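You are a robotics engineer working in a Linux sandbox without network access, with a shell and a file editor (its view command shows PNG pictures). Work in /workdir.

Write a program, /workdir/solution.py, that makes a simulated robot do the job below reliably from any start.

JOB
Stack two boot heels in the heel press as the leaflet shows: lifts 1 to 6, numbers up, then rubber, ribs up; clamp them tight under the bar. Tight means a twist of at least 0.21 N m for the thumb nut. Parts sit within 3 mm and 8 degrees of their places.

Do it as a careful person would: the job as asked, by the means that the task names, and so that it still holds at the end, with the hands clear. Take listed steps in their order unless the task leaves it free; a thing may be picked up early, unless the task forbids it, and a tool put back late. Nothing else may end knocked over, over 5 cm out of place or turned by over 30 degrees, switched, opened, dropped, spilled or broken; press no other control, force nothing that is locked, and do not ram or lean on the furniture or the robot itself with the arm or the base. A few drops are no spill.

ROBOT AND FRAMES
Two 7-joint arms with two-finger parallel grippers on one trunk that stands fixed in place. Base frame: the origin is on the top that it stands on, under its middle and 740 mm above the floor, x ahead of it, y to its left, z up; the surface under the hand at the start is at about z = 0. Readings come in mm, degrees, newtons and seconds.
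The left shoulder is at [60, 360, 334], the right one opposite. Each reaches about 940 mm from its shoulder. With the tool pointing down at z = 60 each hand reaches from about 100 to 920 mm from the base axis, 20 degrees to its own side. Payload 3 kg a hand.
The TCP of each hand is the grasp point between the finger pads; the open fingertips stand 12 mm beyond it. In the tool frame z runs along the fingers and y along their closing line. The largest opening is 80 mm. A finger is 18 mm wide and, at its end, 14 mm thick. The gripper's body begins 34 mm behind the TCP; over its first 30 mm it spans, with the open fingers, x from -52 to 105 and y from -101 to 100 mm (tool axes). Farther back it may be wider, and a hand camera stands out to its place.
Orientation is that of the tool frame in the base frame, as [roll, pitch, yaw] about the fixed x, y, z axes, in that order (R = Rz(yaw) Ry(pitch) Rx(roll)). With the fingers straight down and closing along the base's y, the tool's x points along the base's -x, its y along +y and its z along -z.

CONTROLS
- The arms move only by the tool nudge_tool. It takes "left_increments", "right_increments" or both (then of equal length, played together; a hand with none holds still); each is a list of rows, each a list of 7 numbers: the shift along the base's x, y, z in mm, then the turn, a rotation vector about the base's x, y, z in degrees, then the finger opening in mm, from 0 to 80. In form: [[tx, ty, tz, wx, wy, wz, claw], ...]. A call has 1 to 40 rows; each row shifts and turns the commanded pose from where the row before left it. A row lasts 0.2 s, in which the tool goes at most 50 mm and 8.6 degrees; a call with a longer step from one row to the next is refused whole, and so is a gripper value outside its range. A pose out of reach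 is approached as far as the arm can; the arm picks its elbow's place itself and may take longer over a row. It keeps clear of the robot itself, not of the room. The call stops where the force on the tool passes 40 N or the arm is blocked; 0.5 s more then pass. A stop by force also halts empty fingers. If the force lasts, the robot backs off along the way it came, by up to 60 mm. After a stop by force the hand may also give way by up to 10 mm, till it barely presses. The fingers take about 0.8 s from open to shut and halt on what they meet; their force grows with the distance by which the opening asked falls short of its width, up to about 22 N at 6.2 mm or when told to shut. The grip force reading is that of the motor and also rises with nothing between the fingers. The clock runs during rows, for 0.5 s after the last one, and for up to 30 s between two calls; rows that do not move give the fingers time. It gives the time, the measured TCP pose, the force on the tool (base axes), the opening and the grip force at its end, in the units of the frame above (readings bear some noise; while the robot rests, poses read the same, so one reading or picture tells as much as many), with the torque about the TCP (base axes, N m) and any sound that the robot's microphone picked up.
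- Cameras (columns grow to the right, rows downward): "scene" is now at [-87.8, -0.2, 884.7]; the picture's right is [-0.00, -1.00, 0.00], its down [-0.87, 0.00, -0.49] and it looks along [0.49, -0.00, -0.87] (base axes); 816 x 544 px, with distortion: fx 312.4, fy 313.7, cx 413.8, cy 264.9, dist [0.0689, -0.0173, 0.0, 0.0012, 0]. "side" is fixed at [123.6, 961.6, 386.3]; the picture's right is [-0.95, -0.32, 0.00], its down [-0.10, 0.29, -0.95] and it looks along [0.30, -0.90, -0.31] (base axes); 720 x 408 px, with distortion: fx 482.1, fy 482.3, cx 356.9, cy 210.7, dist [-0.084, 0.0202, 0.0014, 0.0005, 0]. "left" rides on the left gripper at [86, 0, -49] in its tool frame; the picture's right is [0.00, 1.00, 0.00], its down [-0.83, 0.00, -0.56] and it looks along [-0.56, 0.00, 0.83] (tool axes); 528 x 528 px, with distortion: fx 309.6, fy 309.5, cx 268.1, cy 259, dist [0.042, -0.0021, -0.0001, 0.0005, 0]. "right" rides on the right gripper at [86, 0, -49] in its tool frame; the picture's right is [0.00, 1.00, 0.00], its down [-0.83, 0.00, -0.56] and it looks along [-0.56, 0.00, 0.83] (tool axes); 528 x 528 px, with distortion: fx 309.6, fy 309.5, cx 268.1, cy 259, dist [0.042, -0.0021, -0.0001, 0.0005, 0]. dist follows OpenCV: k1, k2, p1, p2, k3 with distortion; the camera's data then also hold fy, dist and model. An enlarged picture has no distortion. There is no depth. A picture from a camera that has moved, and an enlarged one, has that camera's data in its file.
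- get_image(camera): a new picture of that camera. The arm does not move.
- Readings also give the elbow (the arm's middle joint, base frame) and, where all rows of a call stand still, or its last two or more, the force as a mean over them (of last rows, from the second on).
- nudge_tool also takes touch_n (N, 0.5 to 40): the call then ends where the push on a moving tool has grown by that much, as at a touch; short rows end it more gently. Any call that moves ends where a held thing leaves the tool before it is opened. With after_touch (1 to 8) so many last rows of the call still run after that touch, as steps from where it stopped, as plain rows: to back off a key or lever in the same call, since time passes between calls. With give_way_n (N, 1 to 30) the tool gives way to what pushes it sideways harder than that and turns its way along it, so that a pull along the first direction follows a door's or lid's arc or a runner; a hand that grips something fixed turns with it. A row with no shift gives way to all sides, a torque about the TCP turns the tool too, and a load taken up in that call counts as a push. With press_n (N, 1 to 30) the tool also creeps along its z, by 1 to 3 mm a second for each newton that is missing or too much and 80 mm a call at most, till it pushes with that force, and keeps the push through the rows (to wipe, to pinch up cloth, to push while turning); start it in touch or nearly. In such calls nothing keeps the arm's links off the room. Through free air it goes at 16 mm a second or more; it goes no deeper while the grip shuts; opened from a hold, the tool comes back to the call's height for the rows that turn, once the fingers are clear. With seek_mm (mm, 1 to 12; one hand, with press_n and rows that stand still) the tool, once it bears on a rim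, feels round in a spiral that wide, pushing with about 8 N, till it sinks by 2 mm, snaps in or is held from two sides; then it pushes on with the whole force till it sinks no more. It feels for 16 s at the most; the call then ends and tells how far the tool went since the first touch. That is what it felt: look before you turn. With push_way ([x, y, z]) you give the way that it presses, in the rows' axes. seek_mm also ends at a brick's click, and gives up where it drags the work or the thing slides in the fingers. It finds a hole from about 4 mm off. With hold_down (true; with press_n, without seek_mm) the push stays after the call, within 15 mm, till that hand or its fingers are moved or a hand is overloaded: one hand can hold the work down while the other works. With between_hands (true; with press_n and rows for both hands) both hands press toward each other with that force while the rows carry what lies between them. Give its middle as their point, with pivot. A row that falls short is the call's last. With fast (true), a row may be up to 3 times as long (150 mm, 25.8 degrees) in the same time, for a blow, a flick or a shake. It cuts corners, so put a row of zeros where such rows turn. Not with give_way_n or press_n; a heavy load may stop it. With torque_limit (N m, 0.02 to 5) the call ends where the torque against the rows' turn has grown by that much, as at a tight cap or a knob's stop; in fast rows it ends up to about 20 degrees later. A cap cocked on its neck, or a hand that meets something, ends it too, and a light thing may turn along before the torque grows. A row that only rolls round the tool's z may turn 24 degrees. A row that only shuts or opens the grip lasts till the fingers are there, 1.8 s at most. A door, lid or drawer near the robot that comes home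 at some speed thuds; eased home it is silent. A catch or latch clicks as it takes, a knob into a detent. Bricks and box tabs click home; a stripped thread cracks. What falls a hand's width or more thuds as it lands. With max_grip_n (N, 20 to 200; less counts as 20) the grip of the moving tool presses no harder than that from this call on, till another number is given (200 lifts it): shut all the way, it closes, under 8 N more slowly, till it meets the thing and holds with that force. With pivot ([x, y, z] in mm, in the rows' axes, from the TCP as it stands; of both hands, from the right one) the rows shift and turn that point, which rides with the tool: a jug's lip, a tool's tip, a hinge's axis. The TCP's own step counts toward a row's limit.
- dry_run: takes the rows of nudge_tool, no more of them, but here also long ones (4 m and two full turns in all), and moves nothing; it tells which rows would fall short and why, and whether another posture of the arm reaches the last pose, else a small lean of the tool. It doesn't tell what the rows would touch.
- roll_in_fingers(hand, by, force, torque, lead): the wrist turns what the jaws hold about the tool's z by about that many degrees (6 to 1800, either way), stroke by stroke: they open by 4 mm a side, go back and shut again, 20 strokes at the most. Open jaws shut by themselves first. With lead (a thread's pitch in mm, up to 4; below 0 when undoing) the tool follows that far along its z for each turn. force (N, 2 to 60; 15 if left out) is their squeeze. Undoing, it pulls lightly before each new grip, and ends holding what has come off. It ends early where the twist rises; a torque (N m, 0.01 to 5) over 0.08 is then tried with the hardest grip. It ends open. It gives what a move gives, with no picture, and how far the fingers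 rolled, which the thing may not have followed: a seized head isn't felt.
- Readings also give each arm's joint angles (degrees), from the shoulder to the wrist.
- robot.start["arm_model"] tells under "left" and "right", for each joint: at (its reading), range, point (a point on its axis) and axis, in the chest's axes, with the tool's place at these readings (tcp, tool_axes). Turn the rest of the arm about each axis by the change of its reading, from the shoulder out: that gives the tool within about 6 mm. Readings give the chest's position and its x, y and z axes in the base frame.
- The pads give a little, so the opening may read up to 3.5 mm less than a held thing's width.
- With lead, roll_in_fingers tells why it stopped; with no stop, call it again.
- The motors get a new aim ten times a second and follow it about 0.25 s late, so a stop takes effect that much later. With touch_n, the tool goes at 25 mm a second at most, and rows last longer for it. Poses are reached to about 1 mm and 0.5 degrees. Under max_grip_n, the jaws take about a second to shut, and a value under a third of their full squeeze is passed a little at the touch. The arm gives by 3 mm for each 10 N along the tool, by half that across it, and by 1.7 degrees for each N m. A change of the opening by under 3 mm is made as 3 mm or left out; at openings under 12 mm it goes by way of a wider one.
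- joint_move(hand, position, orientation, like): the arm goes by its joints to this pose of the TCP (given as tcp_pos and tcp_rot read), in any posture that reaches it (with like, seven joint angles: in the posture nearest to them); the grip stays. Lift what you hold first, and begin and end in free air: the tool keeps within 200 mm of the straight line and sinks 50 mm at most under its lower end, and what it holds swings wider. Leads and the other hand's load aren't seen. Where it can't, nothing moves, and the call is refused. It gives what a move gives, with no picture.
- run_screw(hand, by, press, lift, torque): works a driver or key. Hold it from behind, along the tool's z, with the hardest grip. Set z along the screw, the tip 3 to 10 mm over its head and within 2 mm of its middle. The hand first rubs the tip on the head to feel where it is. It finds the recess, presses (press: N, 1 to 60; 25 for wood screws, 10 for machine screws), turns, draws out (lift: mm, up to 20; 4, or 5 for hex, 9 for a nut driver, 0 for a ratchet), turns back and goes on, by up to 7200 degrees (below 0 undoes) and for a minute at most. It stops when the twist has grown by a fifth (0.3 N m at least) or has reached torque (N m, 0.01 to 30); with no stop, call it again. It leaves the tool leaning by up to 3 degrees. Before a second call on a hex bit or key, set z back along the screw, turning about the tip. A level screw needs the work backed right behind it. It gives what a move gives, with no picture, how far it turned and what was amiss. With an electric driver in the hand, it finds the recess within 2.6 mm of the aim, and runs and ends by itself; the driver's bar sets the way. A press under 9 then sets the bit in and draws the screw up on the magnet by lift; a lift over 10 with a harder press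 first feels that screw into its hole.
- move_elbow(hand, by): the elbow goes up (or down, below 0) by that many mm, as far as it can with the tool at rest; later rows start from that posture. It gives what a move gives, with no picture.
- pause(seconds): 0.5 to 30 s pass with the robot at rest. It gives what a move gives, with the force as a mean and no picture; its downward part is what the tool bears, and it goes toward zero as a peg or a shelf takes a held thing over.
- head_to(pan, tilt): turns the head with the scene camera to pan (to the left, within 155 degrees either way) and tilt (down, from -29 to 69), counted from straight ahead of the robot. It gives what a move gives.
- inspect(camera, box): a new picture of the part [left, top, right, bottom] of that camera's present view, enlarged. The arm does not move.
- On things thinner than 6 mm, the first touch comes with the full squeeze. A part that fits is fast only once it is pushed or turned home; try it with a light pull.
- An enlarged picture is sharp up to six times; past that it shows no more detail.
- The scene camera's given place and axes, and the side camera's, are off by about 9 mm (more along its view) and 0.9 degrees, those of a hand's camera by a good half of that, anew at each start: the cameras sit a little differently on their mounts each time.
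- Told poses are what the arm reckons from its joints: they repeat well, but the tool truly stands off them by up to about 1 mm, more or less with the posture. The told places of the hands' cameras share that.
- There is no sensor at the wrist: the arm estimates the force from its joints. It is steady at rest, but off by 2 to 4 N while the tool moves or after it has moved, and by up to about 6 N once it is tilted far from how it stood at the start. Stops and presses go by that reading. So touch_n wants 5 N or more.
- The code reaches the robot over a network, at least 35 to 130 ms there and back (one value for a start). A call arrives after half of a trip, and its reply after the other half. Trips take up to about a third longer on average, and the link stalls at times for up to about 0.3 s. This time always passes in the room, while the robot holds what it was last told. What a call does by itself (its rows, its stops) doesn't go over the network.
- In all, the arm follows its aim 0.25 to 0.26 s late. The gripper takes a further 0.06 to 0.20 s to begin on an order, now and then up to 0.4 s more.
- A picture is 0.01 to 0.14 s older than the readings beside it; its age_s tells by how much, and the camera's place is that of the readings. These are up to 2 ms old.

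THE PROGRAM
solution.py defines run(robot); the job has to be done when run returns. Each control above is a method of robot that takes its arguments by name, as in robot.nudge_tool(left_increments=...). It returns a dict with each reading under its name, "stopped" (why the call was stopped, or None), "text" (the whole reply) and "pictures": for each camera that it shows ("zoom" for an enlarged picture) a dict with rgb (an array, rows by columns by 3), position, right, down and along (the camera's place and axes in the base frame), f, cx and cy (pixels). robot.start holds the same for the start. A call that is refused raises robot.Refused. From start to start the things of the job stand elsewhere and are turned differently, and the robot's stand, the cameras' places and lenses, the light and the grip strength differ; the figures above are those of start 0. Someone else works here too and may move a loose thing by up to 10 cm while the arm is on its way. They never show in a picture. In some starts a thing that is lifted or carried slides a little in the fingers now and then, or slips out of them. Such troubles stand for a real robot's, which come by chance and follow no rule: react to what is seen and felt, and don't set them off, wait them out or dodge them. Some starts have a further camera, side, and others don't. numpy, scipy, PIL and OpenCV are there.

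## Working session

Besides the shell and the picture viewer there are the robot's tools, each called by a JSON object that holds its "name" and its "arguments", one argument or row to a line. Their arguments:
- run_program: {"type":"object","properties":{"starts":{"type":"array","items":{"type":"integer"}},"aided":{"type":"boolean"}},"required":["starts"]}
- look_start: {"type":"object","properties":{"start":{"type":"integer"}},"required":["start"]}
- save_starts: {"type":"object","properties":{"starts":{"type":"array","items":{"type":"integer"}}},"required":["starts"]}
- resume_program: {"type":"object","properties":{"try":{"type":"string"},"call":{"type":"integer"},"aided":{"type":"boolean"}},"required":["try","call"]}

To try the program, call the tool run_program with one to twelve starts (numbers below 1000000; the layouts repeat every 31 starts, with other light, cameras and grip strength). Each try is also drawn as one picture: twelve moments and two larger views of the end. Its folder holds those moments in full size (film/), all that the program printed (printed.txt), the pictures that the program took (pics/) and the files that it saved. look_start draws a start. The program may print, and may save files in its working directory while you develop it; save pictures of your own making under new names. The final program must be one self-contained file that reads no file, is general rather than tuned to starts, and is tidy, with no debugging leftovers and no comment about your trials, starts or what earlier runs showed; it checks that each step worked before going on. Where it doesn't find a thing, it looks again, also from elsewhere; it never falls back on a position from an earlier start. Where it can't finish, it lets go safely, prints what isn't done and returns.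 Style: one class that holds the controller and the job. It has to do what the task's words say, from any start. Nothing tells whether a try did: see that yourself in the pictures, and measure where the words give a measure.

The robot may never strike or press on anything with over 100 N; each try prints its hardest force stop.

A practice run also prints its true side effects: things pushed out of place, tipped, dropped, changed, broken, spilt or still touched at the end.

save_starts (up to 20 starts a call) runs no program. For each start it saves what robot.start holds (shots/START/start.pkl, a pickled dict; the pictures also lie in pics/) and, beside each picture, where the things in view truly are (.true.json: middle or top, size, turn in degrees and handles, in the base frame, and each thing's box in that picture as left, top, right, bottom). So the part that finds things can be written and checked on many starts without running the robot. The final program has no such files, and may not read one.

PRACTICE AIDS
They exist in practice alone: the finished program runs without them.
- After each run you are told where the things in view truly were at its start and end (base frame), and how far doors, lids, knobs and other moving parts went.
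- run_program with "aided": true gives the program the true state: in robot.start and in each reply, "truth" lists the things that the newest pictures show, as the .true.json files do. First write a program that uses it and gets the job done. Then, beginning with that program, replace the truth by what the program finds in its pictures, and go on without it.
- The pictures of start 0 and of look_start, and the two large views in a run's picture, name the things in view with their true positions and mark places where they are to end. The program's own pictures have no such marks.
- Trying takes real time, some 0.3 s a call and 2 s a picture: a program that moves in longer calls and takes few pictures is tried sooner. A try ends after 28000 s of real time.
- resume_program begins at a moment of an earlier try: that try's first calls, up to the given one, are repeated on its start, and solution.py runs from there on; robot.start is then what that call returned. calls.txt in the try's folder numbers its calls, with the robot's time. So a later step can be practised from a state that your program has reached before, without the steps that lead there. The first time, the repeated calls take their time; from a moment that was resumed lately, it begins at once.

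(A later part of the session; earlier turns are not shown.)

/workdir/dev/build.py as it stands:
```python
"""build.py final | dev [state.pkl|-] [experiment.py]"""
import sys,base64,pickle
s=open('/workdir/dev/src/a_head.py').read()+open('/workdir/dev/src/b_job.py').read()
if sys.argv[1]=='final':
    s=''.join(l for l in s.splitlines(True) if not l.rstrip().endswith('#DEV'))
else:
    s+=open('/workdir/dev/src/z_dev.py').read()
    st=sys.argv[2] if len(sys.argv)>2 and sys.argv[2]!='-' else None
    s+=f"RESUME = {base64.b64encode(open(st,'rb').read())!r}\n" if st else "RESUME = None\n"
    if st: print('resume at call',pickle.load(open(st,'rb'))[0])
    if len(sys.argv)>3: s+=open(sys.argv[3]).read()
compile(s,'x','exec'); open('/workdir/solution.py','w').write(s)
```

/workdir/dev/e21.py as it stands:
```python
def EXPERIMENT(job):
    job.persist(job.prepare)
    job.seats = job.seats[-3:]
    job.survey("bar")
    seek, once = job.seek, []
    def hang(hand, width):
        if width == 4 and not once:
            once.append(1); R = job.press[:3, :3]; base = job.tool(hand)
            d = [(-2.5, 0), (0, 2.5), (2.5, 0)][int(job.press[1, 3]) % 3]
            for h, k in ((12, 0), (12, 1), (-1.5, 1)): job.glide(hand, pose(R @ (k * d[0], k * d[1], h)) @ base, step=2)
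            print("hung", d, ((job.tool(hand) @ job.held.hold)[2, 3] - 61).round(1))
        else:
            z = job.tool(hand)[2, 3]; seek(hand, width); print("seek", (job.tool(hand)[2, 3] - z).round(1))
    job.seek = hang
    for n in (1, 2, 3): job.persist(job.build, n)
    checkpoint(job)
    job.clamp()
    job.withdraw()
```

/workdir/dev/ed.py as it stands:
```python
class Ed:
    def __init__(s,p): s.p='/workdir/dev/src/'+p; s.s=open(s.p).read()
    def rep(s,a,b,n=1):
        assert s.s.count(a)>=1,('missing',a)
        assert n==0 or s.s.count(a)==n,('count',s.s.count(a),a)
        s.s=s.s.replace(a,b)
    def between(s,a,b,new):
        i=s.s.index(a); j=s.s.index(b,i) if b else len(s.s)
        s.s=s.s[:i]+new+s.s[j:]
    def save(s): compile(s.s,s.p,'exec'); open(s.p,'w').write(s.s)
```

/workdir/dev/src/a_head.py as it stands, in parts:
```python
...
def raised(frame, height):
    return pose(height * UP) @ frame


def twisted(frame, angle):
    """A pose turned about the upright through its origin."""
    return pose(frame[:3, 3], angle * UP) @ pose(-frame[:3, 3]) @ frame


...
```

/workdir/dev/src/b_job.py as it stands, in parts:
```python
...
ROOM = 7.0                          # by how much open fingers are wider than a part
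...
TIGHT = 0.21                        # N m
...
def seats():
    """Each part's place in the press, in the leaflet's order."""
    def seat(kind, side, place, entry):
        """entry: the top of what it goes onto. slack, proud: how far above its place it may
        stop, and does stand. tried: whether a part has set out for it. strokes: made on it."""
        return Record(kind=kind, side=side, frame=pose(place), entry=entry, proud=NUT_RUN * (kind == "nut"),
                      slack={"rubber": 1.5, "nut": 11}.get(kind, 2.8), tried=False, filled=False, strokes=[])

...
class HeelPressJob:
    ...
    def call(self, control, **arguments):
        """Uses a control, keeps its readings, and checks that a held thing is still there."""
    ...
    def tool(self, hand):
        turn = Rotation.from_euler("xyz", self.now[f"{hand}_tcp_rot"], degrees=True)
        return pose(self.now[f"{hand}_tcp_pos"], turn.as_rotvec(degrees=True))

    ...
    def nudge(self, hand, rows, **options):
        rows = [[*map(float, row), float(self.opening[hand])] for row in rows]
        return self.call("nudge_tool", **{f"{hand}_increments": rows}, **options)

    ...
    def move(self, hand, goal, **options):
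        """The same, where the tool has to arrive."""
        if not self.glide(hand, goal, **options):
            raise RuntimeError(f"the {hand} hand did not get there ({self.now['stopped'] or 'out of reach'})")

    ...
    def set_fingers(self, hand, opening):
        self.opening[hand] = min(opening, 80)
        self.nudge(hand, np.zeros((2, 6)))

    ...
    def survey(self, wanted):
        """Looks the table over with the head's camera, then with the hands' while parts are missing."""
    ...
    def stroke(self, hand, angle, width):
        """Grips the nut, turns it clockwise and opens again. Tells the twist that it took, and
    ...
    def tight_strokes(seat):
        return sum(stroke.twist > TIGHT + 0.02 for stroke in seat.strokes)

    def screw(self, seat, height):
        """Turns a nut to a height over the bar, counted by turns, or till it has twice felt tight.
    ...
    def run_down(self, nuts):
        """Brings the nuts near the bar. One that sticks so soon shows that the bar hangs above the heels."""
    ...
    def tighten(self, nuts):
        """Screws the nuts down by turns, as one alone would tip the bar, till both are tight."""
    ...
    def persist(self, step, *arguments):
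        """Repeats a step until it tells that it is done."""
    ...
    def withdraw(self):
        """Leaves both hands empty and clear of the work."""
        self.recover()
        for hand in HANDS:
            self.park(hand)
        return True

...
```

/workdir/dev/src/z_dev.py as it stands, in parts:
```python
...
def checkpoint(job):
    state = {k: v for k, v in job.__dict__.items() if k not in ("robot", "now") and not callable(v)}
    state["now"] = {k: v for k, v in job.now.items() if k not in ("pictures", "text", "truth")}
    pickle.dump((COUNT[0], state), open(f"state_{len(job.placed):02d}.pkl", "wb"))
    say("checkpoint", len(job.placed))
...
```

```bash
cd /workdir/dev; sed -n 900,1240p src/b_job.py; cat src/z_dev.py
```

```text
        if kind in HEEL:
            self.sight_held(self.look(giver))
        frame = self.tool(giver) @ self.held.hold @ turned_over(kind)
        low = frame @ plan.grip.tool @ pose(UP)
        self.travel(plan.hand, plan.take)
        self.opening[plan.hand] = plan.grip.width + 2 * ROOM
        self.move(plan.hand, low @ pose(-25 * UP))
        self.glide(plan.hand, low, step=4, touch_n=7)
        leaving = giver if self.close_on(kind, frame, plan) else plan.hand
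        self.set_fingers(leaving, 80)
        self.glide(leaving, self.aim[leaving] @ pose(-90 * UP), step=12)
        self.set_down()

    def thread(self, seat, plan):
        """Lowers the held part onto its pins or studs, as far as the hand can follow it. Tells whether
        it is the right way up: an upturned nut slides over the thread."""
        hand, way = plan.hand, plan.put
        target = inv(self.press) @ way.low @ inv(plan.grip.tool)
        bottom = target[2, 3] + way.stop
        low_enough = max(bottom + seat.slack, PIN_TOP - 10)

        def tool_for(height):
            tool = raised(self.press @ target, height - target[2, 3]) @ inv(self.held.hold)
            if not near(tool, raised(way.low, height - target[2, 3]), 12, 12):
                raise RuntimeError(f"the {seat.kind} or the press has shifted")
            return tool

        def height():
            return (self.tool(hand) @ self.held.hold)[2, 3]

        self.trying, seat.tried = way, True
        self.travel(hand, way.joints[plan.parking])
        self.nudge(hand, np.zeros((1, 6)))
        self.sight_both(hand)
        for attempt in range(4):
            self.move(hand, tool_for(seat.entry + 10))
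            shot = self.look(hand)
            self.sight_held(shot)
            self.update_press(shot, (1, 1, 0, 0, 0, 0.3))
            target[:2, 3] += ASIDE(attempt) #DEV
            self.move(hand, tool_for(seat.entry + 4), step=3)
            self.glide(hand, tool_for(bottom), step=2, touch_n=7)
            if attempt and height() > seat.entry - 5:
                self.seek(hand, 3)
            if low_enough < height() < seat.entry - 2:
                self.glide(hand, raised(self.aim[hand], bottom - height()), step=2, touch_n=10)
            if seat.kind == "bar" and height() <= low_enough:
                say("bar before", height() - bottom) #DEV
                self.seek(hand, 4)          # it can hang on the shoulders under the studs' threads
            found = fit(self.look(hand), seat.kind, self.tool(hand) @ self.held.hold, np.full(6, 0.5),
                        self.posts(), reach=1)
            say("thread", (inv(self.press @ target) @ self.tool(hand) @ self.held.hold)[:3, 3], found.match, way.stop) #DEV
            if height() <= low_enough and self.convincing(found, holes=0):
                if seat.kind == "nut":
                    seat.proud = min(NUT_RUN, height() - bottom + 2)
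                return seat.kind != "nut" or seat.proud > 4.3
        raise RuntimeError(f"the {seat.kind} does not go on")

    def cramped(self, bar, seat):
        """Whether no hand gets the bar into the press with a grip near its middle."""
        ways = self.access_to_seat(bar, seat)
        return not any(ways(hand, rank) for hand in HANDS
                       for rank, grip in enumerate(GRIPS["bar"]) if grip.width and grip.tool[0, 3] < 40)

    def grasp_in_press(self, thing, frame):
        """Shuts a hand on a part of the press, or one in it. Gives the hand."""
        ways = self.access(thing, frame, 0)
        plan = self.transfer(GRIPS[thing.kind], ways, ways)
        if plan.cost == np.inf:
            raise RuntimeError("neither hand gets into the press")
        self.trying = plan.pick
        self.reach(plan.hand, plan.pick, plan.parking)
        self.set_fingers(plan.hand, plan.grip.width + ROOM)
        if not self.glide(plan.hand, plan.pick.low, step=4, touch_n=7):
            raise RuntimeError("a finger met something in the press")
        self.set_fingers(plan.hand, 0)
        return plan.hand

    def make_room(self):
        """Draws the press a little away from the nearer arm's base, by the stud at its far end."""
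        base = min((solid.frame for solid in ARM_BASES), key=lambda base: norm((base - self.press)[:2, 3]))
        stud = max((raised(self.press @ seat.frame, -22) for seat in self.seats[-2:]),
                   key=lambda stud: norm((stud - base)[:2, 3]))
        hand, away = self.grasp_in_press(Record(kind="nut"), stud), (stud - base)[:3, 3] * (1, 1, 0)
        self.glide(hand, pose(18 * away / norm(away)) @ self.aim[hand], step=2, touch_n=20)
        self.set_fingers(hand, SHAPES["nut"].size[0])
        self.rise(hand)
        if not self.check_press():
            raise RuntimeError("the press is out of sight")

    def update_press(self, shot, spread=(2, 2, 0, 0, 0, 1), span=0):
        """Takes the press's pose from a picture. Tells whether that shows it."""
        seen = self.sight_press(shot, self.press, span, spread)
        if seen is not None:
            self.press = seen
        return seen is not None

    def confirm(self, seat, shot):
        """Counts a seat as filled if a picture shows its part in place, and tells whether it does."""
        seat.filled = True
        self.update_press(shot)
        place = self.place_of(seat)
        if seat.kind == "nut":
            found = fit(shot, seat.kind, place, (1, 1, 2, 2, 2, 0), reach=2)
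        else:
            found = fit(shot, seat.kind, place, (1, 1, 0.3, 0.7, 0.7, 2), reach=1.2)
        say("seated", seat.kind, (inv(place) @ found.frame)[:3, 3], found.match, found.holes) #DEV
        seat.filled = (found.seen > 0.3 and found.match > 0.6 and (seat.kind != "rubber" or found.holes > 0.45)
                       and norm((found.frame - place)[:2, 3]) < 3 and near(found.frame, place, 5.5, 6))
        return seat.filled

    def look_for_seated(self, seat):
        """Looks whether a seat holds its part, when that may have fallen into or out of it."""
        shot = self.look_over(self.place_of(seat)[:3, 3], 220)
        if shot:
            seat.filled = has_colour(shot, seat.kind, self.place_of(seat)) and self.confirm(seat, shot)
        return seat.filled

    def stacks_are_whole(self):
        """Looks at the top of each stack, unless something may be lying on it."""
        tops = {seat.side: seat for seat in self.placed}
        if self.missing() or any(map(askew, self.loose)) or 0 in tops or all(map(self.look_for_seated, tops.values())):
            return True
        self.last_handled = self.press[:3, 3]
        return False

    def fill(self, seat):
        """Fetches the part for a seat and puts it there, or at least where it is easier to take."""
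        if seat.tried and seat.kind in self.missing() and self.look_for_seated(seat):
            return
        if seat.kind in self.missing() or not self.surveyed:
            self.survey(seat.kind)
            if seat.tried and not self.stacks_are_whole():
                return
        things = [thing for thing in self.loose if thing.kind == seat.kind]
        if not things or seat.tried and seat.kind in self.missing():
            raise RuntimeError(f"the {seat.kind} is not to be seen")
        thing = max(things, key=lambda thing: (askew(thing), seat.side * (inv(self.press) @ thing.frame)[0, 3]))
        while seat.kind == "bar" and self.cramped(thing, seat) and norm((self.press - self.home)[:2, 3]) < 22:
            self.make_room()
            say("room", self.press[:2, 3], turn_of(self.press)) #DEV
        plan = self.plan(thing, seat)
        say("plan", seat.kind, seat.side, thing.frame[:2, 3], plan.hand, plan.cost, plan.parking, "direct" if plan.use == "seat" else plan.use, plan.put.low[:2, 3].round(), turn_of(plan.grip.tool @ inv(POINT_DOWN)).round(), plan.grip.tool[:2, 3].round()) #DEV
        frame, overturned = self.approach(thing, plan)
        if plan.grip.width and not self.close_on(thing.kind, frame, plan):
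            raise RuntimeError(f"the fingers did not close on the {thing.kind}")
        if plan.use == "slide":
            self.slide(thing.kind, frame, plan)
        elif plan.use == "carry" and not overturned:
            self.set_down()
        elif overturned or not self.thread(seat, plan):
            self.turn_over()
        else:
            self.let_go(plan.hand)
            self.confirm(seat, self.look(plan.hand, raised(self.press, seat.frame[2, 3])[:3, 3], 140))

    def build(self, number):
        """Works on the first empty seat. Tells whether so many seats are filled."""
        self.fill(next(seat for seat in self.seats if not seat.filled))
        return len(self.placed) >= number

    # ------------------------------------------------------------------------ the nuts

    def nut_offset(self, hand, seat, tool):
        """How far beside a tool pose the nut is seen to stand: the press may creep under the strokes."""
        place = self.place_of(seat)
        shot = self.look(hand, place[:3, 3], 55)
        found = fit(shot, "nut", search(shot, "nut", around(place, (8, 1), (8, 1)), 1), (2, 2, 1, 0, 0, 0))
        if not self.convincing(found, holes=0):
            raise RuntimeError("the nut is not on its stud")
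        say("nut", (inv(place) @ found.frame)[:3, 3], seat.proud) #DEV
        self.press = pose((found.frame - place)[:3, 3] * (1, 1, 0)) @ self.press
        return (found.frame - tool)[:3, 3] * (1, 1, 0)

    def room_to_turn(self, hand, drop, sweep):
        """How far the hand, once lower by drop, can turn clockwise without the arm changing posture."""
        wrist = self.joints(hand)[6]
        sweep = int(min(sweep, JOINT_HIGH[6] - wrist if hand == "right" else wrist - JOINT_LOW[6]))
        opening = self.opening[hand]
        rows = [[0, 0, -drop, 0, 0, 0, opening]] + [[0, 0, 0, 0, 0, -5, opening]] * (sweep // 5)
        short = re.search(r"fall short: row (\d+)", self.call("dry_run", **{f"{hand}_increments": rows})["text"])
        return 5 * (int(short[1]) - 3) if short else sweep

    def stroke(self, hand, angle, width):
        """Grips the nut, turns it clockwise and opens again. Tells the twist that it took, and
        whether the fingers slid over the knurl, which moves them in or out."""
        self.set_fingers(hand, 0)
        gripped = self.width(hand)
        if gripped < width - 4:
            raise RuntimeError("the fingers did not close on the nut")
        self.move(hand, twisted(self.aim[hand], -angle), settle=0)
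        loaded, slid = self.now[f"{hand}_wrist_torque"][2], abs(self.width(hand) - gripped) > 0.25
        self.set_fingers(hand, width + ROOM)
        return Record(twist=loaded - self.now[f"{hand}_wrist_torque"][2], slid=slid)

    @staticmethod
    def tight_strokes(seat):
        return sum(stroke.twist > TIGHT + 0.02 for stroke in seat.strokes)

    def screw(self, seat, height):
        """Turns a nut to a height over the bar, counted by turns, or till it has twice felt tight.
        Near the bar the strokes are short and uneven, so that they end all over the knurl."""
        plan = self.plan_strokes(seat)
        hand, width, self.trying = plan.way.hand, plan.grip.width, plan.way
        self.reach(hand, plan.way, plan.parking)
        self.set_fingers(hand, width + ROOM)
        self.update_press(self.look(hand))
        start = raised(plan.way.low, 2)
        sweep = self.room_to_turn(hand, float(self.aim[hand][2, 3] - start[2, 3]), plan.sweep)
        say("strokes", seat.side, hand, plan.cost, plan.sweep, sweep, turn_of(plan.grip.tool @ inv(POINT_DOWN)).round()) #DEV
        if sweep < 15:
            raise RuntimeError("the arm has no room to turn the nut")
        start = pose(self.nut_offset(hand, seat, start)) @ start
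        self.move(hand, raised(start, 25))
        if not self.glide(hand, start, step=4, touch_n=7):
            raise RuntimeError("a finger met something beside the nut")
        way, enough = np.sign(seat.proud - height), self.tight_strokes(seat) + 2
        start = twisted(start, min(0, way * sweep))
        for number in count(1):
            if way * (seat.proud - height) <= 0 or self.tight_strokes(seat) == enough:
                break
            if number % 4 == 0 and norm(offset := self.nut_offset(hand, seat, start)) > 2:
                start = pose(offset) @ start
            self.move(hand, start)
            careful = way > 0 and seat.proud < NUT_FREE + 1
            angle = min(sweep, 45) * self.random.uniform(0.5, 1) if careful else way * sweep
            stroke = self.stroke(hand, angle, width)
            seat.strokes += [stroke] * careful
            seat.proud -= angle / 360 * PITCH
            say("twist", seat.side, round(angle), stroke.twist, seat.proud, "SLID" * stroke.slid) #DEV
        self.rise(hand)
        return True

    def settle_bar(self):
        """Takes hold of the bar again and feels it down onto the heels."""
        bar = self.seats[-3]
        self.check_press()
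        hand = self.grasp_in_press(bar, self.place_of(bar))
        self.seek(hand, 4)
        self.let_go(hand)
        return self.check_press()

    def run_down(self, nuts):
        """Brings the nuts near the bar. One that sticks so soon shows that the bar hangs above the heels."""
        for _ in range(4):
            for seat in nuts:
                seat.strokes = []
                self.persist(self.screw, seat, NUT_FREE)
            if all(sum(stroke.slid + (stroke.twist > TIGHT) for stroke in seat.strokes) < 3 for seat in nuts):
                return
            for seat in nuts:
                self.persist(self.screw, seat, seat.proud + 2)
            self.persist(self.settle_bar)
        raise RuntimeError("the bar does not come down on the heels")

    def tighten(self, nuts):
        """Screws the nuts down by turns, as one alone would tip the bar, till both are tight."""
        for _ in range(8):
            for seat in nuts:
                self.persist(self.screw, seat, seat.proud - 0.8)
            if min(map(self.tight_strokes, nuts)) >= 4:
                return
        if min(max(stroke.twist for stroke in seat.strokes) for seat in nuts) < TIGHT:
            raise RuntimeError("a nut does not come tight")

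    # ------------------------------------------------------------------------ the whole job

    def prepare(self):
        """Gets the arms out of the way and finds everything."""
        for hand in HANDS:
            x, _, z = self.tool(hand)[:3, 3]
            self.glide(hand, raised(self.aim[hand], max(0, 390 - z)), touch_n=15)
            self.glide(hand, pose((min(0, 440 - x), 0, 0)) @ self.aim[hand], touch_n=15)
        for hand in HANDS:
            self.park(hand)
        from_head = self.find_press()
        self.find_leaflet()
        self.calibrate(from_head)
        self.find_leaflet()
        self.home = self.press
        return True

    def recover(self):
        """Frees the hands after a mishap; a held part goes back to where it lay."""
        self.shunned += [self.trying] if self.trying else []
        self.trying, self.surveyed = None, False
        for hand in HANDS:
            self.aim[hand] = self.tool(hand)
            if self.opening[hand] == 0 and not self.held:
                self.let_go(hand)
            self.rise(hand)
        if self.held:
            self.set_down()

    def persist(self, step, *arguments):
        """Repeats a step until it tells that it is done."""
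        trouble = None
        for _ in range(14):
            try:
                if trouble:
                    self.recover()
                trouble = None
                if step(*arguments):
                    return
            except (RuntimeError, self.robot.Refused) as error:
                trouble = str(error)
                print(f"Trying again: {trouble}.")
                say("TROUBLE", trouble) #DEV
        raise RuntimeError(trouble or "a part does not stay in its place")

    def withdraw(self):
        """Leaves both hands empty and clear of the work."""
        self.recover()
        for hand in HANDS:
            self.park(hand)
        return True

    def run(self):
        try:
            if self.leaflet is not None: self.prepare = lambda: True #DEV
            self.persist(self.prepare)
            for number in range(1, len(self.seats) + 1):
                if len(self.placed) >= number: continue #DEV
                checkpoint(self) #DEV
                self.persist(self.build, number)
            checkpoint(self) #DEV
            self.run_down(self.seats[-2:])
            self.tighten(self.seats[-2:])
            print("Both heels are stacked and clamped.")
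        except RuntimeError as trouble:
            undone = [seat.kind for seat in self.seats if not seat.filled]
            print(f"Giving up: {trouble}. Not done: {', '.join(undone + ['tightening'])}.")
        try:
            self.persist(self.withdraw)
        except RuntimeError as trouble:
            print(f"The hands could not be withdrawn: {trouble}.")


def run(robot):
    HeelPressJob(robot).run()


# ============================================================================ development only
import resource, pickle, time, traceback, base64, os
np.set_printoptions(precision=2, suppress=True, linewidth=200)
LOG, NOTES, COUNT = [], [], [0]
def say(*a):
    with open("notes.txt", "a") as f: f.write(f"[{COUNT[0]}] " + " ".join(f"{x:.2f}" if isinstance(x, float) else str(x) for x in a) + "\n")
def ASIDE(attempt): return 0
def checkpoint(job):
    state = {k: v for k, v in job.__dict__.items() if k not in ("robot", "now") and not callable(v)}
    state["now"] = {k: v for k, v in job.now.items() if k not in ("pictures", "text", "truth")}
    pickle.dump((COUNT[0], state), open(f"state_{len(job.placed):02d}.pkl", "wb"))
    say("checkpoint", len(job.placed))
_fit = fit
def fit(shot, kind, guess, spread, blockers=(), reach=3.0):
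    f = _fit(shot, kind, guess, spread, blockers, reach)
    d = inv(guess) @ f.frame
    LOG[shot.index]["fits"].append(dict(kind=kind, guess=guess.copy(), spread=spread, frame=f.frame.copy(), seen=f.seen, match=f.match, holes=f.holes, blockers=blockers))
    say(f"  fit#{shot.index} {kind} at", f.frame[:3, 3].round(1), "d", np.r_[d[:3, 3], turn_of(d)].round(1), f"seen {f.seen:.2f} match {f.match:.2f} holes {f.holes:.2f}")
    return f
_look = HeelPressJob.look
def look(self, camera, centre=None, radius=None):
    shot = _look(self, camera, centre, radius); shot.index = len(LOG)
    LOG.append(dict(call=COUNT[0], cam=camera, eye=shot.eye, focal=shot.focal, centre=shot.centre, spheres=shot.spheres, fits=[],
                    png=len(LOG), state={k: v for k, v in self.now.items() if k not in ("pictures", "text", "truth")}))
    os.makedirs("shots", exist_ok=True); cv2.imwrite(f"shots/{shot.index}.png", shot.image.astype(np.uint8)); pickle.dump(LOG, open("log.pkl", "wb"))
    return shot
HeelPressJob.look = look
class Spy:
    def __init__(self, robot):
        self.robot, self.start, self.Refused = robot, robot.start, robot.Refused
    def __getattr__(self, name):
        def go(**k):
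            COUNT[0] += 1
            try:
                r = getattr(self.robot, name)(**k)
            except self.Refused as e:
                say("  REFUSED", name, np.round(k.get("like", 0)), str(e)[:200]); raise
            if name not in ("inspect", "dry_run", "get_image"):
                h = k.get("hand") or ("left" if "left_increments" in k else "right")
                extra = np.round(np.subtract(r[h + "_joint angles"], k["like"])) if "like" in k else ""
                say("   ", name[:5], h[0], f"t{r['time']:.0f}", np.round(r[h + "_tcp_pos"], 1), "q", np.round(r[h + "_joint angles"]).astype(int), extra, "F", np.round(r[h + "_contact_force"], 1), "w", r[h + "_gripper_width"], r["stopped"] or "",
                    *[f"{x}: {r[x]}" for x in r if "sound" in x or "heard" in x])
            return r
        return go
def run(robot):
    t = time.time()
    try:
        if RESUME:
            job = HeelPressJob.__new__(HeelPressJob)
            COUNT[0], state = pickle.loads(base64.b64decode(RESUME)); job.__dict__.update(state)
            job.robot = Spy(robot); job.now.update(robot.start)
        else:
            job = HeelPressJob(Spy(robot))
        (EXPERIMENT or HeelPressJob.run)(job)
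        print("placed", len(job.placed))
    except Exception:
        print(traceback.format_exc()[-900:])
    finally:
        pickle.dump(LOG, open("log.pkl", "wb"))
        print("calls", COUNT[0], "pictures", len(LOG), "real", round(time.time() - t), "cpu", round(time.process_time()), "MB", resource.getrusage(resource.RUSAGE_SELF).ru_maxrss >> 10)
EXPERIMENT = None
```

```bash
cd /workdir/dev; cat > /tmp/fix.py <<'EOF'
import sys; sys.path.insert(0,'/workdir/dev')
from ed import Ed
e=Ed('b_job.py')
e.rep('''            seat.strokes += [stroke] * careful
''','''            if careful:
                seat.strokes.append(stroke)
''')
e.rep('''"SLID" * stroke.slid)''','''"SLID" * int(stroke.slid))''')
e.rep('''sum(stroke.slid + (stroke.twist > TIGHT) for stroke in seat.strokes) < 3''','''sum(int(stroke.slid) + int(stroke.twist > TIGHT) for stroke in seat.strokes) < 3''')
e.save()
EOF
python3 /tmp/fix.py; sed -i 's/job.clamp()/nuts = job.seats[-2:]; job.run_down(nuts); job.tighten(nuts)/' e21.py; python3 build.py dev - e22.py; grep -n "def twisted" -A4 src/a_head.py
```

```text
48:def twisted(frame, angle):
49-    """A pose turned about the upright through its origin."""
50-    return pose(frame[:3, 3], angle * UP) @ pose(-frame[:3, 3]) @ frame
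51-
52-
```

{"name": "run_program", "arguments": {
  "starts": [100,111],
  "aided": true
}}

```text
start 100: the program ran to its end; ended at 1380 s after 809 calls; force stops 0; side effects: none; picture: runs/054_start100/film.png
truly, at the start (base frame, mm): heel press middle [239.0, 292.0, 44.0], turned -93.0 degrees; heel lift middle [459.0, 13.0, 4.0], turned -92.0 degrees; heel lift middle [220.0, 115.0, 4.0], turned -105.0 degrees; heel lift middle [352.0, 466.0, 4.0], turned -96.0 degrees; heel lift middle [185.0, 2.0, 4.0], turned -78.0 degrees; heel lift middle [438.0, 602.0, 4.0], turned -100.0 degrees; heel lift middle [319.0, 115.0, 4.0], turned -84.0 degrees; heel lift middle [256.0, 490.0, 4.0], turned -94.0 degrees; heel lift middle [473.0, 191.0, 4.0], turned -99.0 degrees; heel lift middle [340.0, 618.0, 4.0], turned -86.0 degrees; heel lift middle [433.0, 466.0, 4.0], turned -84.0 degrees; heel lift middle [459.0, 107.0, 4.0], turned -88.0 degrees; rubber top piece middle [466.0, 366.0, 3.0], turned -94.0 degrees; rubber top piece middle [371.0, 37.0, 3.0], turned -127.0 degrees; clamp bar middle [346.0, 295.0, 6.0], turned -99.0 degrees; thumb nut middle [438.0, 279.0, 7.0], turned -95.0 degrees
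truly, at the end (base frame, mm): heel press middle [240.0, 292.0, 44.0], turned -94.0 degrees; heel lift middle [156.0, 563.0, 4.0], turned -107.0 degrees; heel lift middle [459.0, 13.0, 4.0], turned -92.0 degrees; heel lift middle [220.0, 115.0, 4.0], turned -105.0 degrees; heel lift middle [352.0, 466.0, 4.0], turned -96.0 degrees; heel lift middle [185.0, 2.0, 4.0], turned -78.0 degrees; heel lift middle [438.0, 602.0, 4.0], turned -100.0 degrees; heel lift middle [319.0, 115.0, 4.0], turned -84.0 degrees; heel lift middle [256.0, 490.0, 4.0], turned -94.0 degrees; heel lift middle [473.0, 191.0, 4.0], turned -99.0 degrees; heel lift middle [340.0, 618.0, 4.0], turned -86.0 degrees; heel lift middle [433.0, 466.0, 4.0], turned -84.0 degrees; heel lift middle [459.0, 107.0, 4.0], turned -88.0 degrees; rubber top piece middle [466.0, 366.0, 3.0], turned -94.0 degrees; rubber top piece middle [371.0, 37.0, 3.0], turned -127.0 degrees; clamp bar middle [234.0, 293.0, 67.0], turned -94.0 degrees
right lean 0 profile [ 0.02  0.05 -0.02  0.22  0.27  0.16  0.11  0.07  0.03  0.01  0.21  0.27] sd 0.07
{'name': 'thumb nut', 'centre': [228.0, 193.0, 80.0], 'size': [30.0, 30.0, 14.0], 'yaw': -167.0, 'tilt': 0, 'foot_top_z': [73.0, 87.0]}
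[None, ('slow', None), ('steps', None), ('fast', None), (0.21, True, None), (0.24, True, None), (0.27, False, -167.0), (0.3, True, None)]
left lean 42 profile [0.3  0.25 0.19 0.19 0.11 0.06 0.02 0.16 0.25 0.16 0.13 0.08] sd 0.09
[None, ('slow', None), ('steps', None), ('fast', None)]
placed 3
calls 809 pictures 71 real 942 cpu 52 MB 267

start 111: the program ran to its end; ended at 1291 s after 754 calls; force stops 0; side effects: none; picture: runs/054_start111/film.png
truly, at the start (base frame, mm): heel press middle [223.0, 91.0, 44.0], turned -93.0 degrees; heel lift middle [245.0, 374.0, 4.0], turned -76.0 degrees; heel lift middle [463.0, -208.0, 4.0], turned -69.0 degrees; heel lift middle [247.0, -90.0, 4.0], turned -81.0 degrees; heel lift middle [334.0, 285.0, 4.0], turned -98.0 degrees; heel lift middle [229.0, -199.0, 4.0], turned -89.0 degrees; heel lift middle [461.0, 365.0, 4.0], turned -88.0 degrees; heel lift middle [334.0, -47.0, 4.0], turned -98.0 degrees; heel lift middle [212.0, 264.0, 4.0], turned -72.0 degrees; heel lift middle [423.0, 9.0, 4.0], turned -111.0 degrees; heel lift middle [376.0, 367.0, 4.0], turned -109.0 degrees; heel lift middle [486.0, 284.0, 4.0], turned -55.0 degrees; heel lift middle [438.0, -88.0, 4.0], turned -95.0 degrees; rubber top piece middle [474.0, 184.0, 3.0], turned -67.0 degrees; rubber top piece middle [381.0, -201.0, 3.0], turned -73.0 degrees; clamp bar middle [344.0, 115.0, 6.0], turned -94.0 degrees
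truly, at the end (base frame, mm): heel press middle [220.0, 91.0, 44.0], turned -93.0 degrees; heel lift middle [245.0, 374.0, 4.0], turned -76.0 degrees; heel lift middle [463.0, -208.0, 4.0], turned -69.0 degrees; heel lift middle [247.0, -90.0, 4.0], turned -81.0 degrees; heel lift middle [334.0, 285.0, 4.0], turned -98.0 degrees; heel lift middle [229.0, -199.0, 4.0], turned -89.0 degrees; heel lift middle [461.0, 365.0, 4.0], turned -88.0 degrees; heel lift middle [334.0, -47.0, 4.0], turned -98.0 degrees; heel lift middle [212.0, 264.0, 4.0], turned -72.0 degrees; heel lift middle [423.0, 9.0, 4.0], turned -111.0 degrees; heel lift middle [376.0, 367.0, 4.0], turned -109.0 degrees; heel lift middle [486.0, 284.0, 4.0], turned -55.0 degrees; heel lift middle [438.0, -88.0, 4.0], turned -95.0 degrees; rubber top piece middle [474.0, 184.0, 3.0], turned -67.0 degrees; rubber top piece middle [381.0, -201.0, 3.0], turned -73.0 degrees; clamp bar middle [214.0, 90.0, 67.0], turned -93.0 degrees
right lean 0 profile [-0.02  0.29  0.41  0.24  0.15  0.13  0.14  0.05  0.25  0.28  0.3   0.11] sd 0.13
[None, ('slow', None), ('steps', None), ('fast', None), (0.21, True, None), (0.24, False, None), (0.27, True, None), (0.3, True, None)]
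right lean 0 profile [-0.11  0.06  0.23  0.05 -0.    0.08  0.04 -0.01 -0.06  0.12  0.22  0.17] sd 0.17
[None, ('slow', None), ('steps', None), ('fast', None), (0.21, True, None), (0.24, True, None), (0.27, True, None), (0.3, False, None)]
placed 3
calls 754 pictures 72 real 906 cpu 64 MB 243
```

```bash
cd /workdir/dev; cat > e23.py <<'EOF'
def EXPERIMENT(job):
    job.persist(job.prepare)
    job.seats = job.seats[-3:]
    job.survey("bar")
    for n in (1, 2, 3): job.persist(job.build, n)
    nuts = job.seats[-2:]
    job.run_down(nuts)
    stroke = job.stroke
    def yaw(hand, start):
        for up in (30, 60):
            job.move(hand, raised(start, up))
            r = job.call("get_image", camera=hand); t = r["truth"]; t = t["things"] if isinstance(t, dict) else t
            n = [x for x in t if "nut" in x["name"] and norm(np.subtract(x["centre"][:2], start[:2, 3])) < 20]
            if n: break
        job.move(hand, raised(start, 20)); job.move(hand, start, step=5)
        return n[0]["yaw"] if n else None
    job.tighten(nuts)
    print("proud", [round(s.proud, 2) for s in nuts], "tight", [job.tight_strokes(s) for s in nuts], "n", [len(s.strokes) for s in nuts])
    checkpoint(job)
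    def probe(hand, angle, width):
        start = job.aim[hand]
        out = [hand, round(np.degrees(np.arccos(-start[2, 2]))), yaw(hand, start)]
        for k in range(2):
            for rep in range(4): job.move(hand, start); stroke(hand, 45, width)
            job.move(hand, start); out.append(("slow", yaw(hand, start)))
        for k in range(2):
            for rep in range(4):
                job.move(hand, start); job.set_fingers(hand, 0)
                job.nudge(hand, [(0, 0, 0, 0, 0, -22.5)] * 2, fast=True); job.aim[hand] = twisted(start, -45); job.set_fingers(hand, width + ROOM)
            job.move(hand, start); out.append(("fast", yaw(hand, start)))
        if start[2, 2] < -0.99:
            for tq in (0.21, 0.3):
                r = job.call("roll_in_fingers", hand=hand, by=120, force=22, torque=tq, lead=1.25); job.aim[hand] = job.tool(hand)
                job.move(hand, start); out.append((tq, "rose" in str(r["stopped"]), yaw(hand, start)))
        print(out)
        return Record(twist=0, slid=False)
    job.stroke = probe
    for seat in nuts: job.screw(seat, seat.proud - 0.01)
    job.withdraw()
EOF
python3 build.py dev - e23.py
```

```text
(no output)
```

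{"name": "run_program", "arguments": {
  "starts": [100,111,116],
  "aided": true
}}

```text
start 100: the program ran to its end; ended at 1637 s after 954 calls; force stops 0; side effects: none; picture: runs/055_start100/film.png
truly, at the start (base frame, mm): heel press middle [239.0, 292.0, 44.0], turned -93.0 degrees; heel lift middle [459.0, 13.0, 4.0], turned -92.0 degrees; heel lift middle [220.0, 115.0, 4.0], turned -105.0 degrees; heel lift middle [352.0, 466.0, 4.0], turned -96.0 degrees; heel lift middle [185.0, 2.0, 4.0], turned -78.0 degrees; heel lift middle [438.0, 602.0, 4.0], turned -100.0 degrees; heel lift middle [319.0, 115.0, 4.0], turned -84.0 degrees; heel lift middle [256.0, 490.0, 4.0], turned -94.0 degrees; heel lift middle [473.0, 191.0, 4.0], turned -99.0 degrees; heel lift middle [340.0, 618.0, 4.0], turned -86.0 degrees; heel lift middle [433.0, 466.0, 4.0], turned -84.0 degrees; heel lift middle [459.0, 107.0, 4.0], turned -88.0 degrees; rubber top piece middle [466.0, 366.0, 3.0], turned -94.0 degrees; rubber top piece middle [371.0, 37.0, 3.0], turned -127.0 degrees; clamp bar middle [346.0, 295.0, 6.0], turned -99.0 degrees; thumb nut middle [438.0, 279.0, 7.0], turned -95.0 degrees
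truly, at the end (base frame, mm): heel press middle [241.0, 293.0, 44.0], turned -94.0 degrees; heel lift middle [156.0, 563.0, 4.0], turned -107.0 degrees; heel lift middle [459.0, 13.0, 4.0], turned -92.0 degrees; heel lift middle [220.0, 115.0, 4.0], turned -105.0 degrees; heel lift middle [352.0, 466.0, 4.0], turned -96.0 degrees; heel lift middle [185.0, 2.0, 4.0], turned -78.0 degrees; heel lift middle [438.0, 602.0, 4.0], turned -100.0 degrees; heel lift middle [319.0, 115.0, 4.0], turned -84.0 degrees; heel lift middle [256.0, 490.0, 4.0], turned -94.0 degrees; heel lift middle [473.0, 191.0, 4.0], turned -99.0 degrees; heel lift middle [340.0, 618.0, 4.0], turned -86.0 degrees; heel lift middle [433.0, 466.0, 4.0], turned -84.0 degrees; heel lift middle [459.0, 107.0, 4.0], turned -88.0 degrees; rubber top piece middle [466.0, 366.0, 3.0], turned -94.0 degrees; rubber top piece middle [371.0, 37.0, 3.0], turned -127.0 degrees; clamp bar middle [235.0, 295.0, 67.0], turned -94.0 degrees
proud [np.float64(-3.05), np.float64(-2.03)] tight [5, 8] n [44, 36]
['right', 0, None, ('slow', None), ('slow', None), ('fast', None), ('fast', None), (0.21, True, None), (0.3, True, None)]
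['left', 42, None, ('slow', None), ('slow', None), ('fast', None), ('fast', None)]
placed 3
calls 954 pictures 85 real 1060 cpu 68 MB 269

start 111: the program ran to its end; ended at 1414 s after 828 calls; force stops 0; side effects: none; picture: runs/055_start111/film.png
truly, at the start (base frame, mm): heel press middle [223.0, 91.0, 44.0], turned -93.0 degrees; heel lift middle [245.0, 374.0, 4.0], turned -76.0 degrees; heel lift middle [463.0, -208.0, 4.0], turned -69.0 degrees; heel lift middle [247.0, -90.0, 4.0], turned -81.0 degrees; heel lift middle [334.0, 285.0, 4.0], turned -98.0 degrees; heel lift middle [229.0, -199.0, 4.0], turned -89.0 degrees; heel lift middle [461.0, 365.0, 4.0], turned -88.0 degrees; heel lift middle [334.0, -47.0, 4.0], turned -98.0 degrees; heel lift middle [212.0, 264.0, 4.0], turned -72.0 degrees; heel lift middle [423.0, 9.0, 4.0], turned -111.0 degrees; heel lift middle [376.0, 367.0, 4.0], turned -109.0 degrees; heel lift middle [486.0, 284.0, 4.0], turned -55.0 degrees; heel lift middle [438.0, -88.0, 4.0], turned -95.0 degrees; rubber top piece middle [474.0, 184.0, 3.0], turned -67.0 degrees; rubber top piece middle [381.0, -201.0, 3.0], turned -73.0 degrees; clamp bar middle [344.0, 115.0, 6.0], turned -94.0 degrees
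truly, at the end (base frame, mm): heel press middle [220.0, 91.0, 44.0], turned -93.0 degrees; heel lift middle [245.0, 374.0, 4.0], turned -76.0 degrees; heel lift middle [463.0, -208.0, 4.0], turned -69.0 degrees; heel lift middle [247.0, -90.0, 4.0], turned -81.0 degrees; heel lift middle [334.0, 285.0, 4.0], turned -98.0 degrees; heel lift middle [229.0, -199.0, 4.0], turned -89.0 degrees; heel lift middle [461.0, 365.0, 4.0], turned -88.0 degrees; heel lift middle [334.0, -47.0, 4.0], turned -98.0 degrees; heel lift middle [212.0, 264.0, 4.0], turned -72.0 degrees; heel lift middle [423.0, 9.0, 4.0], turned -111.0 degrees; heel lift middle [376.0, 367.0, 4.0], turned -109.0 degrees; heel lift middle [486.0, 284.0, 4.0], turned -55.0 degrees; heel lift middle [438.0, -88.0, 4.0], turned -95.0 degrees; rubber top piece middle [474.0, 184.0, 3.0], turned -67.0 degrees; rubber top piece middle [381.0, -201.0, 3.0], turned -73.0 degrees; clamp bar middle [213.0, 91.0, 67.0], turned -92.0 degrees
proud [np.float64(-1.77), np.float64(-1.77)] tight [5, 4] n [33, 33]
['right', 0, None, ('slow', None), ('slow', None), ('fast', None), ('fast', None), (0.21, True, None), (0.3, False, None)]
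['right', 0, None, ('slow', None), ('slow', None), ('fast', None), ('fast', None), (0.21, True, None), (0.3, True, None)]
placed 3
calls 828 pictures 78 real 957 cpu 78 MB 245

start 116: the program ran to its end; ended at 1521 s after 888 calls; force stops 1, the hardest at 40 N; side effects: none; picture: runs/055_start116/film.png
truly, at the start (base frame, mm): heel press middle [227.0, 115.0, 44.0], turned -93.0 degrees; heel lift middle [229.0, 368.0, 4.0], turned -110.0 degrees; heel lift middle [408.0, -237.0, 4.0], turned -85.0 degrees; heel lift middle [196.0, -66.0, 4.0], turned -59.0 degrees; heel lift middle [337.0, 291.0, 4.0], turned -121.0 degrees; heel lift middle [127.0, -174.0, 4.0], turned -66.0 degrees; heel lift middle [483.0, 383.0, 4.0], turned -111.0 degrees; heel lift middle [326.0, -71.0, 4.0], turned -76.0 degrees; heel lift middle [235.0, 279.0, 4.0], turned -91.0 degrees; heel lift middle [478.0, 5.0, 4.0], turned -113.0 degrees; heel lift middle [338.0, 418.0, 4.0], turned -81.0 degrees; heel lift middle [442.0, 266.0, 4.0], turned -59.0 degrees; heel lift middle [403.0, -155.0, 4.0], turned -108.0 degrees; rubber top piece middle [476.0, 192.0, 3.0], turned -101.0 degrees; rubber top piece middle [228.0, -205.0, 3.0], turned -87.0 degrees; clamp bar middle [371.0, 91.0, 6.0], turned -95.0 degrees
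truly, at the end (base frame, mm): heel press middle [224.0, 117.0, 44.0], turned -92.0 degrees; heel lift middle [229.0, 368.0, 4.0], turned -110.0 degrees; heel lift middle [408.0, -237.0, 4.0], turned -85.0 degrees; heel lift middle [196.0, -66.0, 4.0], turned -59.0 degrees; heel lift middle [337.0, 291.0, 4.0], turned -121.0 degrees; heel lift middle [127.0, -174.0, 4.0], turned -66.0 degrees; heel lift middle [483.0, 383.0, 4.0], turned -111.0 degrees; heel lift middle [326.0, -71.0, 4.0], turned -76.0 degrees; heel lift middle [235.0, 279.0, 4.0], turned -91.0 degrees; heel lift middle [478.0, 5.0, 4.0], turned -113.0 degrees; heel lift middle [338.0, 418.0, 4.0], turned -81.0 degrees; heel lift middle [442.0, 266.0, 4.0], turned -59.0 degrees; heel lift middle [403.0, -155.0, 4.0], turned -108.0 degrees; rubber top piece middle [476.0, 192.0, 3.0], turned -101.0 degrees; rubber top piece middle [228.0, -205.0, 3.0], turned -87.0 degrees; clamp bar middle [217.0, 116.0, 67.0], turned -92.0 degrees
proud [np.float64(-3.55), np.float64(-3.57)] tight [6, 4] n [51, 49]
Traceback (most recent call last):
  File "solution.py", line 1855, in run
    (EXPERIMENT or HeelPressJob.run)(job)
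    ~~~~~~~~~~~~~~~~~~~~~~~~~~~~~~~~^^^^^
  File "solution.py", line 1901, in EXPERIMENT
    for seat in nuts: job.screw(seat, seat.proud - 0.01)
                      ~~~~~~~~~^^^^^^^^^^^^^^^^^^^^^^^^^
  File "solution.py", line 1685, in screw
    stroke = self.stroke(hand, angle, width)
  File "solution.py", line 1891, in probe
    job.move(hand, start); job.set_fingers(hand, 0)
    ~~~~~~~~^^^^^^^^^^^^^
  File "solution.py", line 1034, in move
    raise RuntimeError(f"the {hand} hand did not get there ({self.now['stopped'] or 'out of reach'})")
RuntimeError: the left hand did not get there (out of reach)

calls 888 pictures 91 real 1011 cpu 88 MB 246
```

```bash
cd /workdir/runs; for s in 055_start116 055_start100 055_start111; do echo $s; grep "strokes" $s/notes.txt | cut -c1-80 | tail -2; for side in 1 -1; do grep "] twist $side " $s/notes.txt | awk '$6<1.5{printf "%s%s ", $5, ($7=="SLID"?"s":"")}'; echo; done; done; grep -n "force\|Force" 055_start116/notes.txt | cut -c1-260 | head
```

```text
055_start116
[758] strokes -1 right 2.30 120 120 [0. 0. 0.]
[803] strokes 1 left 3.12 120 120 [0. 0. 0.]
-0.03 -0.02 -0.05s -0.04 0.06 0.00 0.23 -0.03 -0.09 0.04 0.00 -0.03 0.14s 0.03s -0.03s 0.00 0.20 0.11s 0.00s -0.12 0.07s 0.09s 0.11s 0.07 0.25 0.22 -0.01s 0.19s 0.01s 0.15s 0.29 0.02 0.09s 0.01 0.09s 0.26s 0.21 0.11 0.31 0.10 0.21 0.14s -0.04s -0.05s 0.08s 0.29 
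0.02 -0.07 0.01 0.07 -0.04 0.05 -0.03 -0.06 -0.02 0.07 0.21 0.13s -0.04s 0.12s 0.14 0.16s 0.07s 0.24 0.02 0.17s 0.34 0.04 0.15 0.12 0.42s 0.04s 0.00 -0.11s 0.11 0.09s 0.00 0.00 0.06s -0.02s -0.09s 0.03 0.24 -0.10s 0.05 0.06s 0.05 0.20 0.22 
055_start100
[725] strokes 1 right 2.30 120 120 [0. 0. 0.]
[850] strokes -1 left 9.57 80 80 [ 0. 42.  0.]
0.14 -0.09 0.00 0.02 -0.01 0.03 0.00 -0.15 -0.03 0.06 0.24s 0.15s 0.19 0.18s 0.11 0.04 0.19 -0.09 0.14s 0.10 0.14 0.18 -0.03s 0.23 0.23 0.11 0.12s 0.21 0.11 0.26 0.04 -0.16s 0.14s 0.03 0.21 0.29 0.14 0.15 0.25s 0 
-0.05 0.04 0.02 -0.02 0.04 0.08 0.04 -0.04 0.03 0.01 0.02 0.05 0.27s 0.32 0.34 0.21 0.09s 0.20 0.20s 0.03 0.25s 0.16s -0.01s 0.27s 0.30s 0.23s 0.12s 0.05s 0.27s 0.09s 0.25 0 
055_start111
[584] strokes 1 right 3.13 120 120 [0. 0. 0.]
[707] strokes -1 right 2.00 120 120 [0. 0. 0.]
0.02 -0.27 0.02 -0.03 0.00 -0.02 0.02 -0.03 -0.01 0.01 0.06 0.03s 0.01s 0.24s 0.12s 0.01 0.19s 0.14s 0.28s 0.16s 0.23s -0.01s 0.13s -0.06s 0.01 0.40s 0.10s 0.25s 0 
0.00 0.05 -0.03 -0.21 -0.02 0.02 0.02 -0.06 0.06 -0.01 0.22 0.13 0.23 0.01s 0.19s 0.08s -0.02 0.23s 0.13s 0.06 0.07s 0.08s 0.05s 0.02 0.21s 0.15s -0.01 0.28 0.47s 0 
179:[77]     nudge r t138 [216.2  16.3 101.8] q [ 57   5  10 155  -3  20  82]  F [0.4 0.1 0.8] w 28.80 stopped in row 4 (right hand): the force on the tool changed by as much as was asked; the commanded pose now lies on the row's line, as far along as the tool
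187:[82]     nudge r t143 [217.2  16.9  93.4] q [ 57   7  10 154  -4  19  83]  F [0.3 0.  0.4] w 28.80 stopped in row 8 (right hand): the force on the tool changed by as much as was asked; the commanded pose now lies on the row's line, as far along as the tool
215:[100]     nudge r t168 [226.3 212.8  93.4] q [ 74  29   0 117   0  34 -14]  F [0.5 0.1 0.9] w 29.30 stopped in row 8 (right hand): the force on the tool changed by as much as was asked; the commanded pose now lies on the row's line, as far along as the too
1181:[885]     nudge l t1517 [215.2  18.   88. ] q [ 46   4  18 160  -5  16  57]  F [-0.8  0.6  1.7] w 29.30 stopped in row 2 (left hand): the force on the tool passed its limit at 40 N (the readings are from after the stop); the commanded pose is now the meas
```

```bash
cd /workdir/dev; cp -r src src_bak6; python3 build.py dev - e21.py
```

```text
(no output)
```

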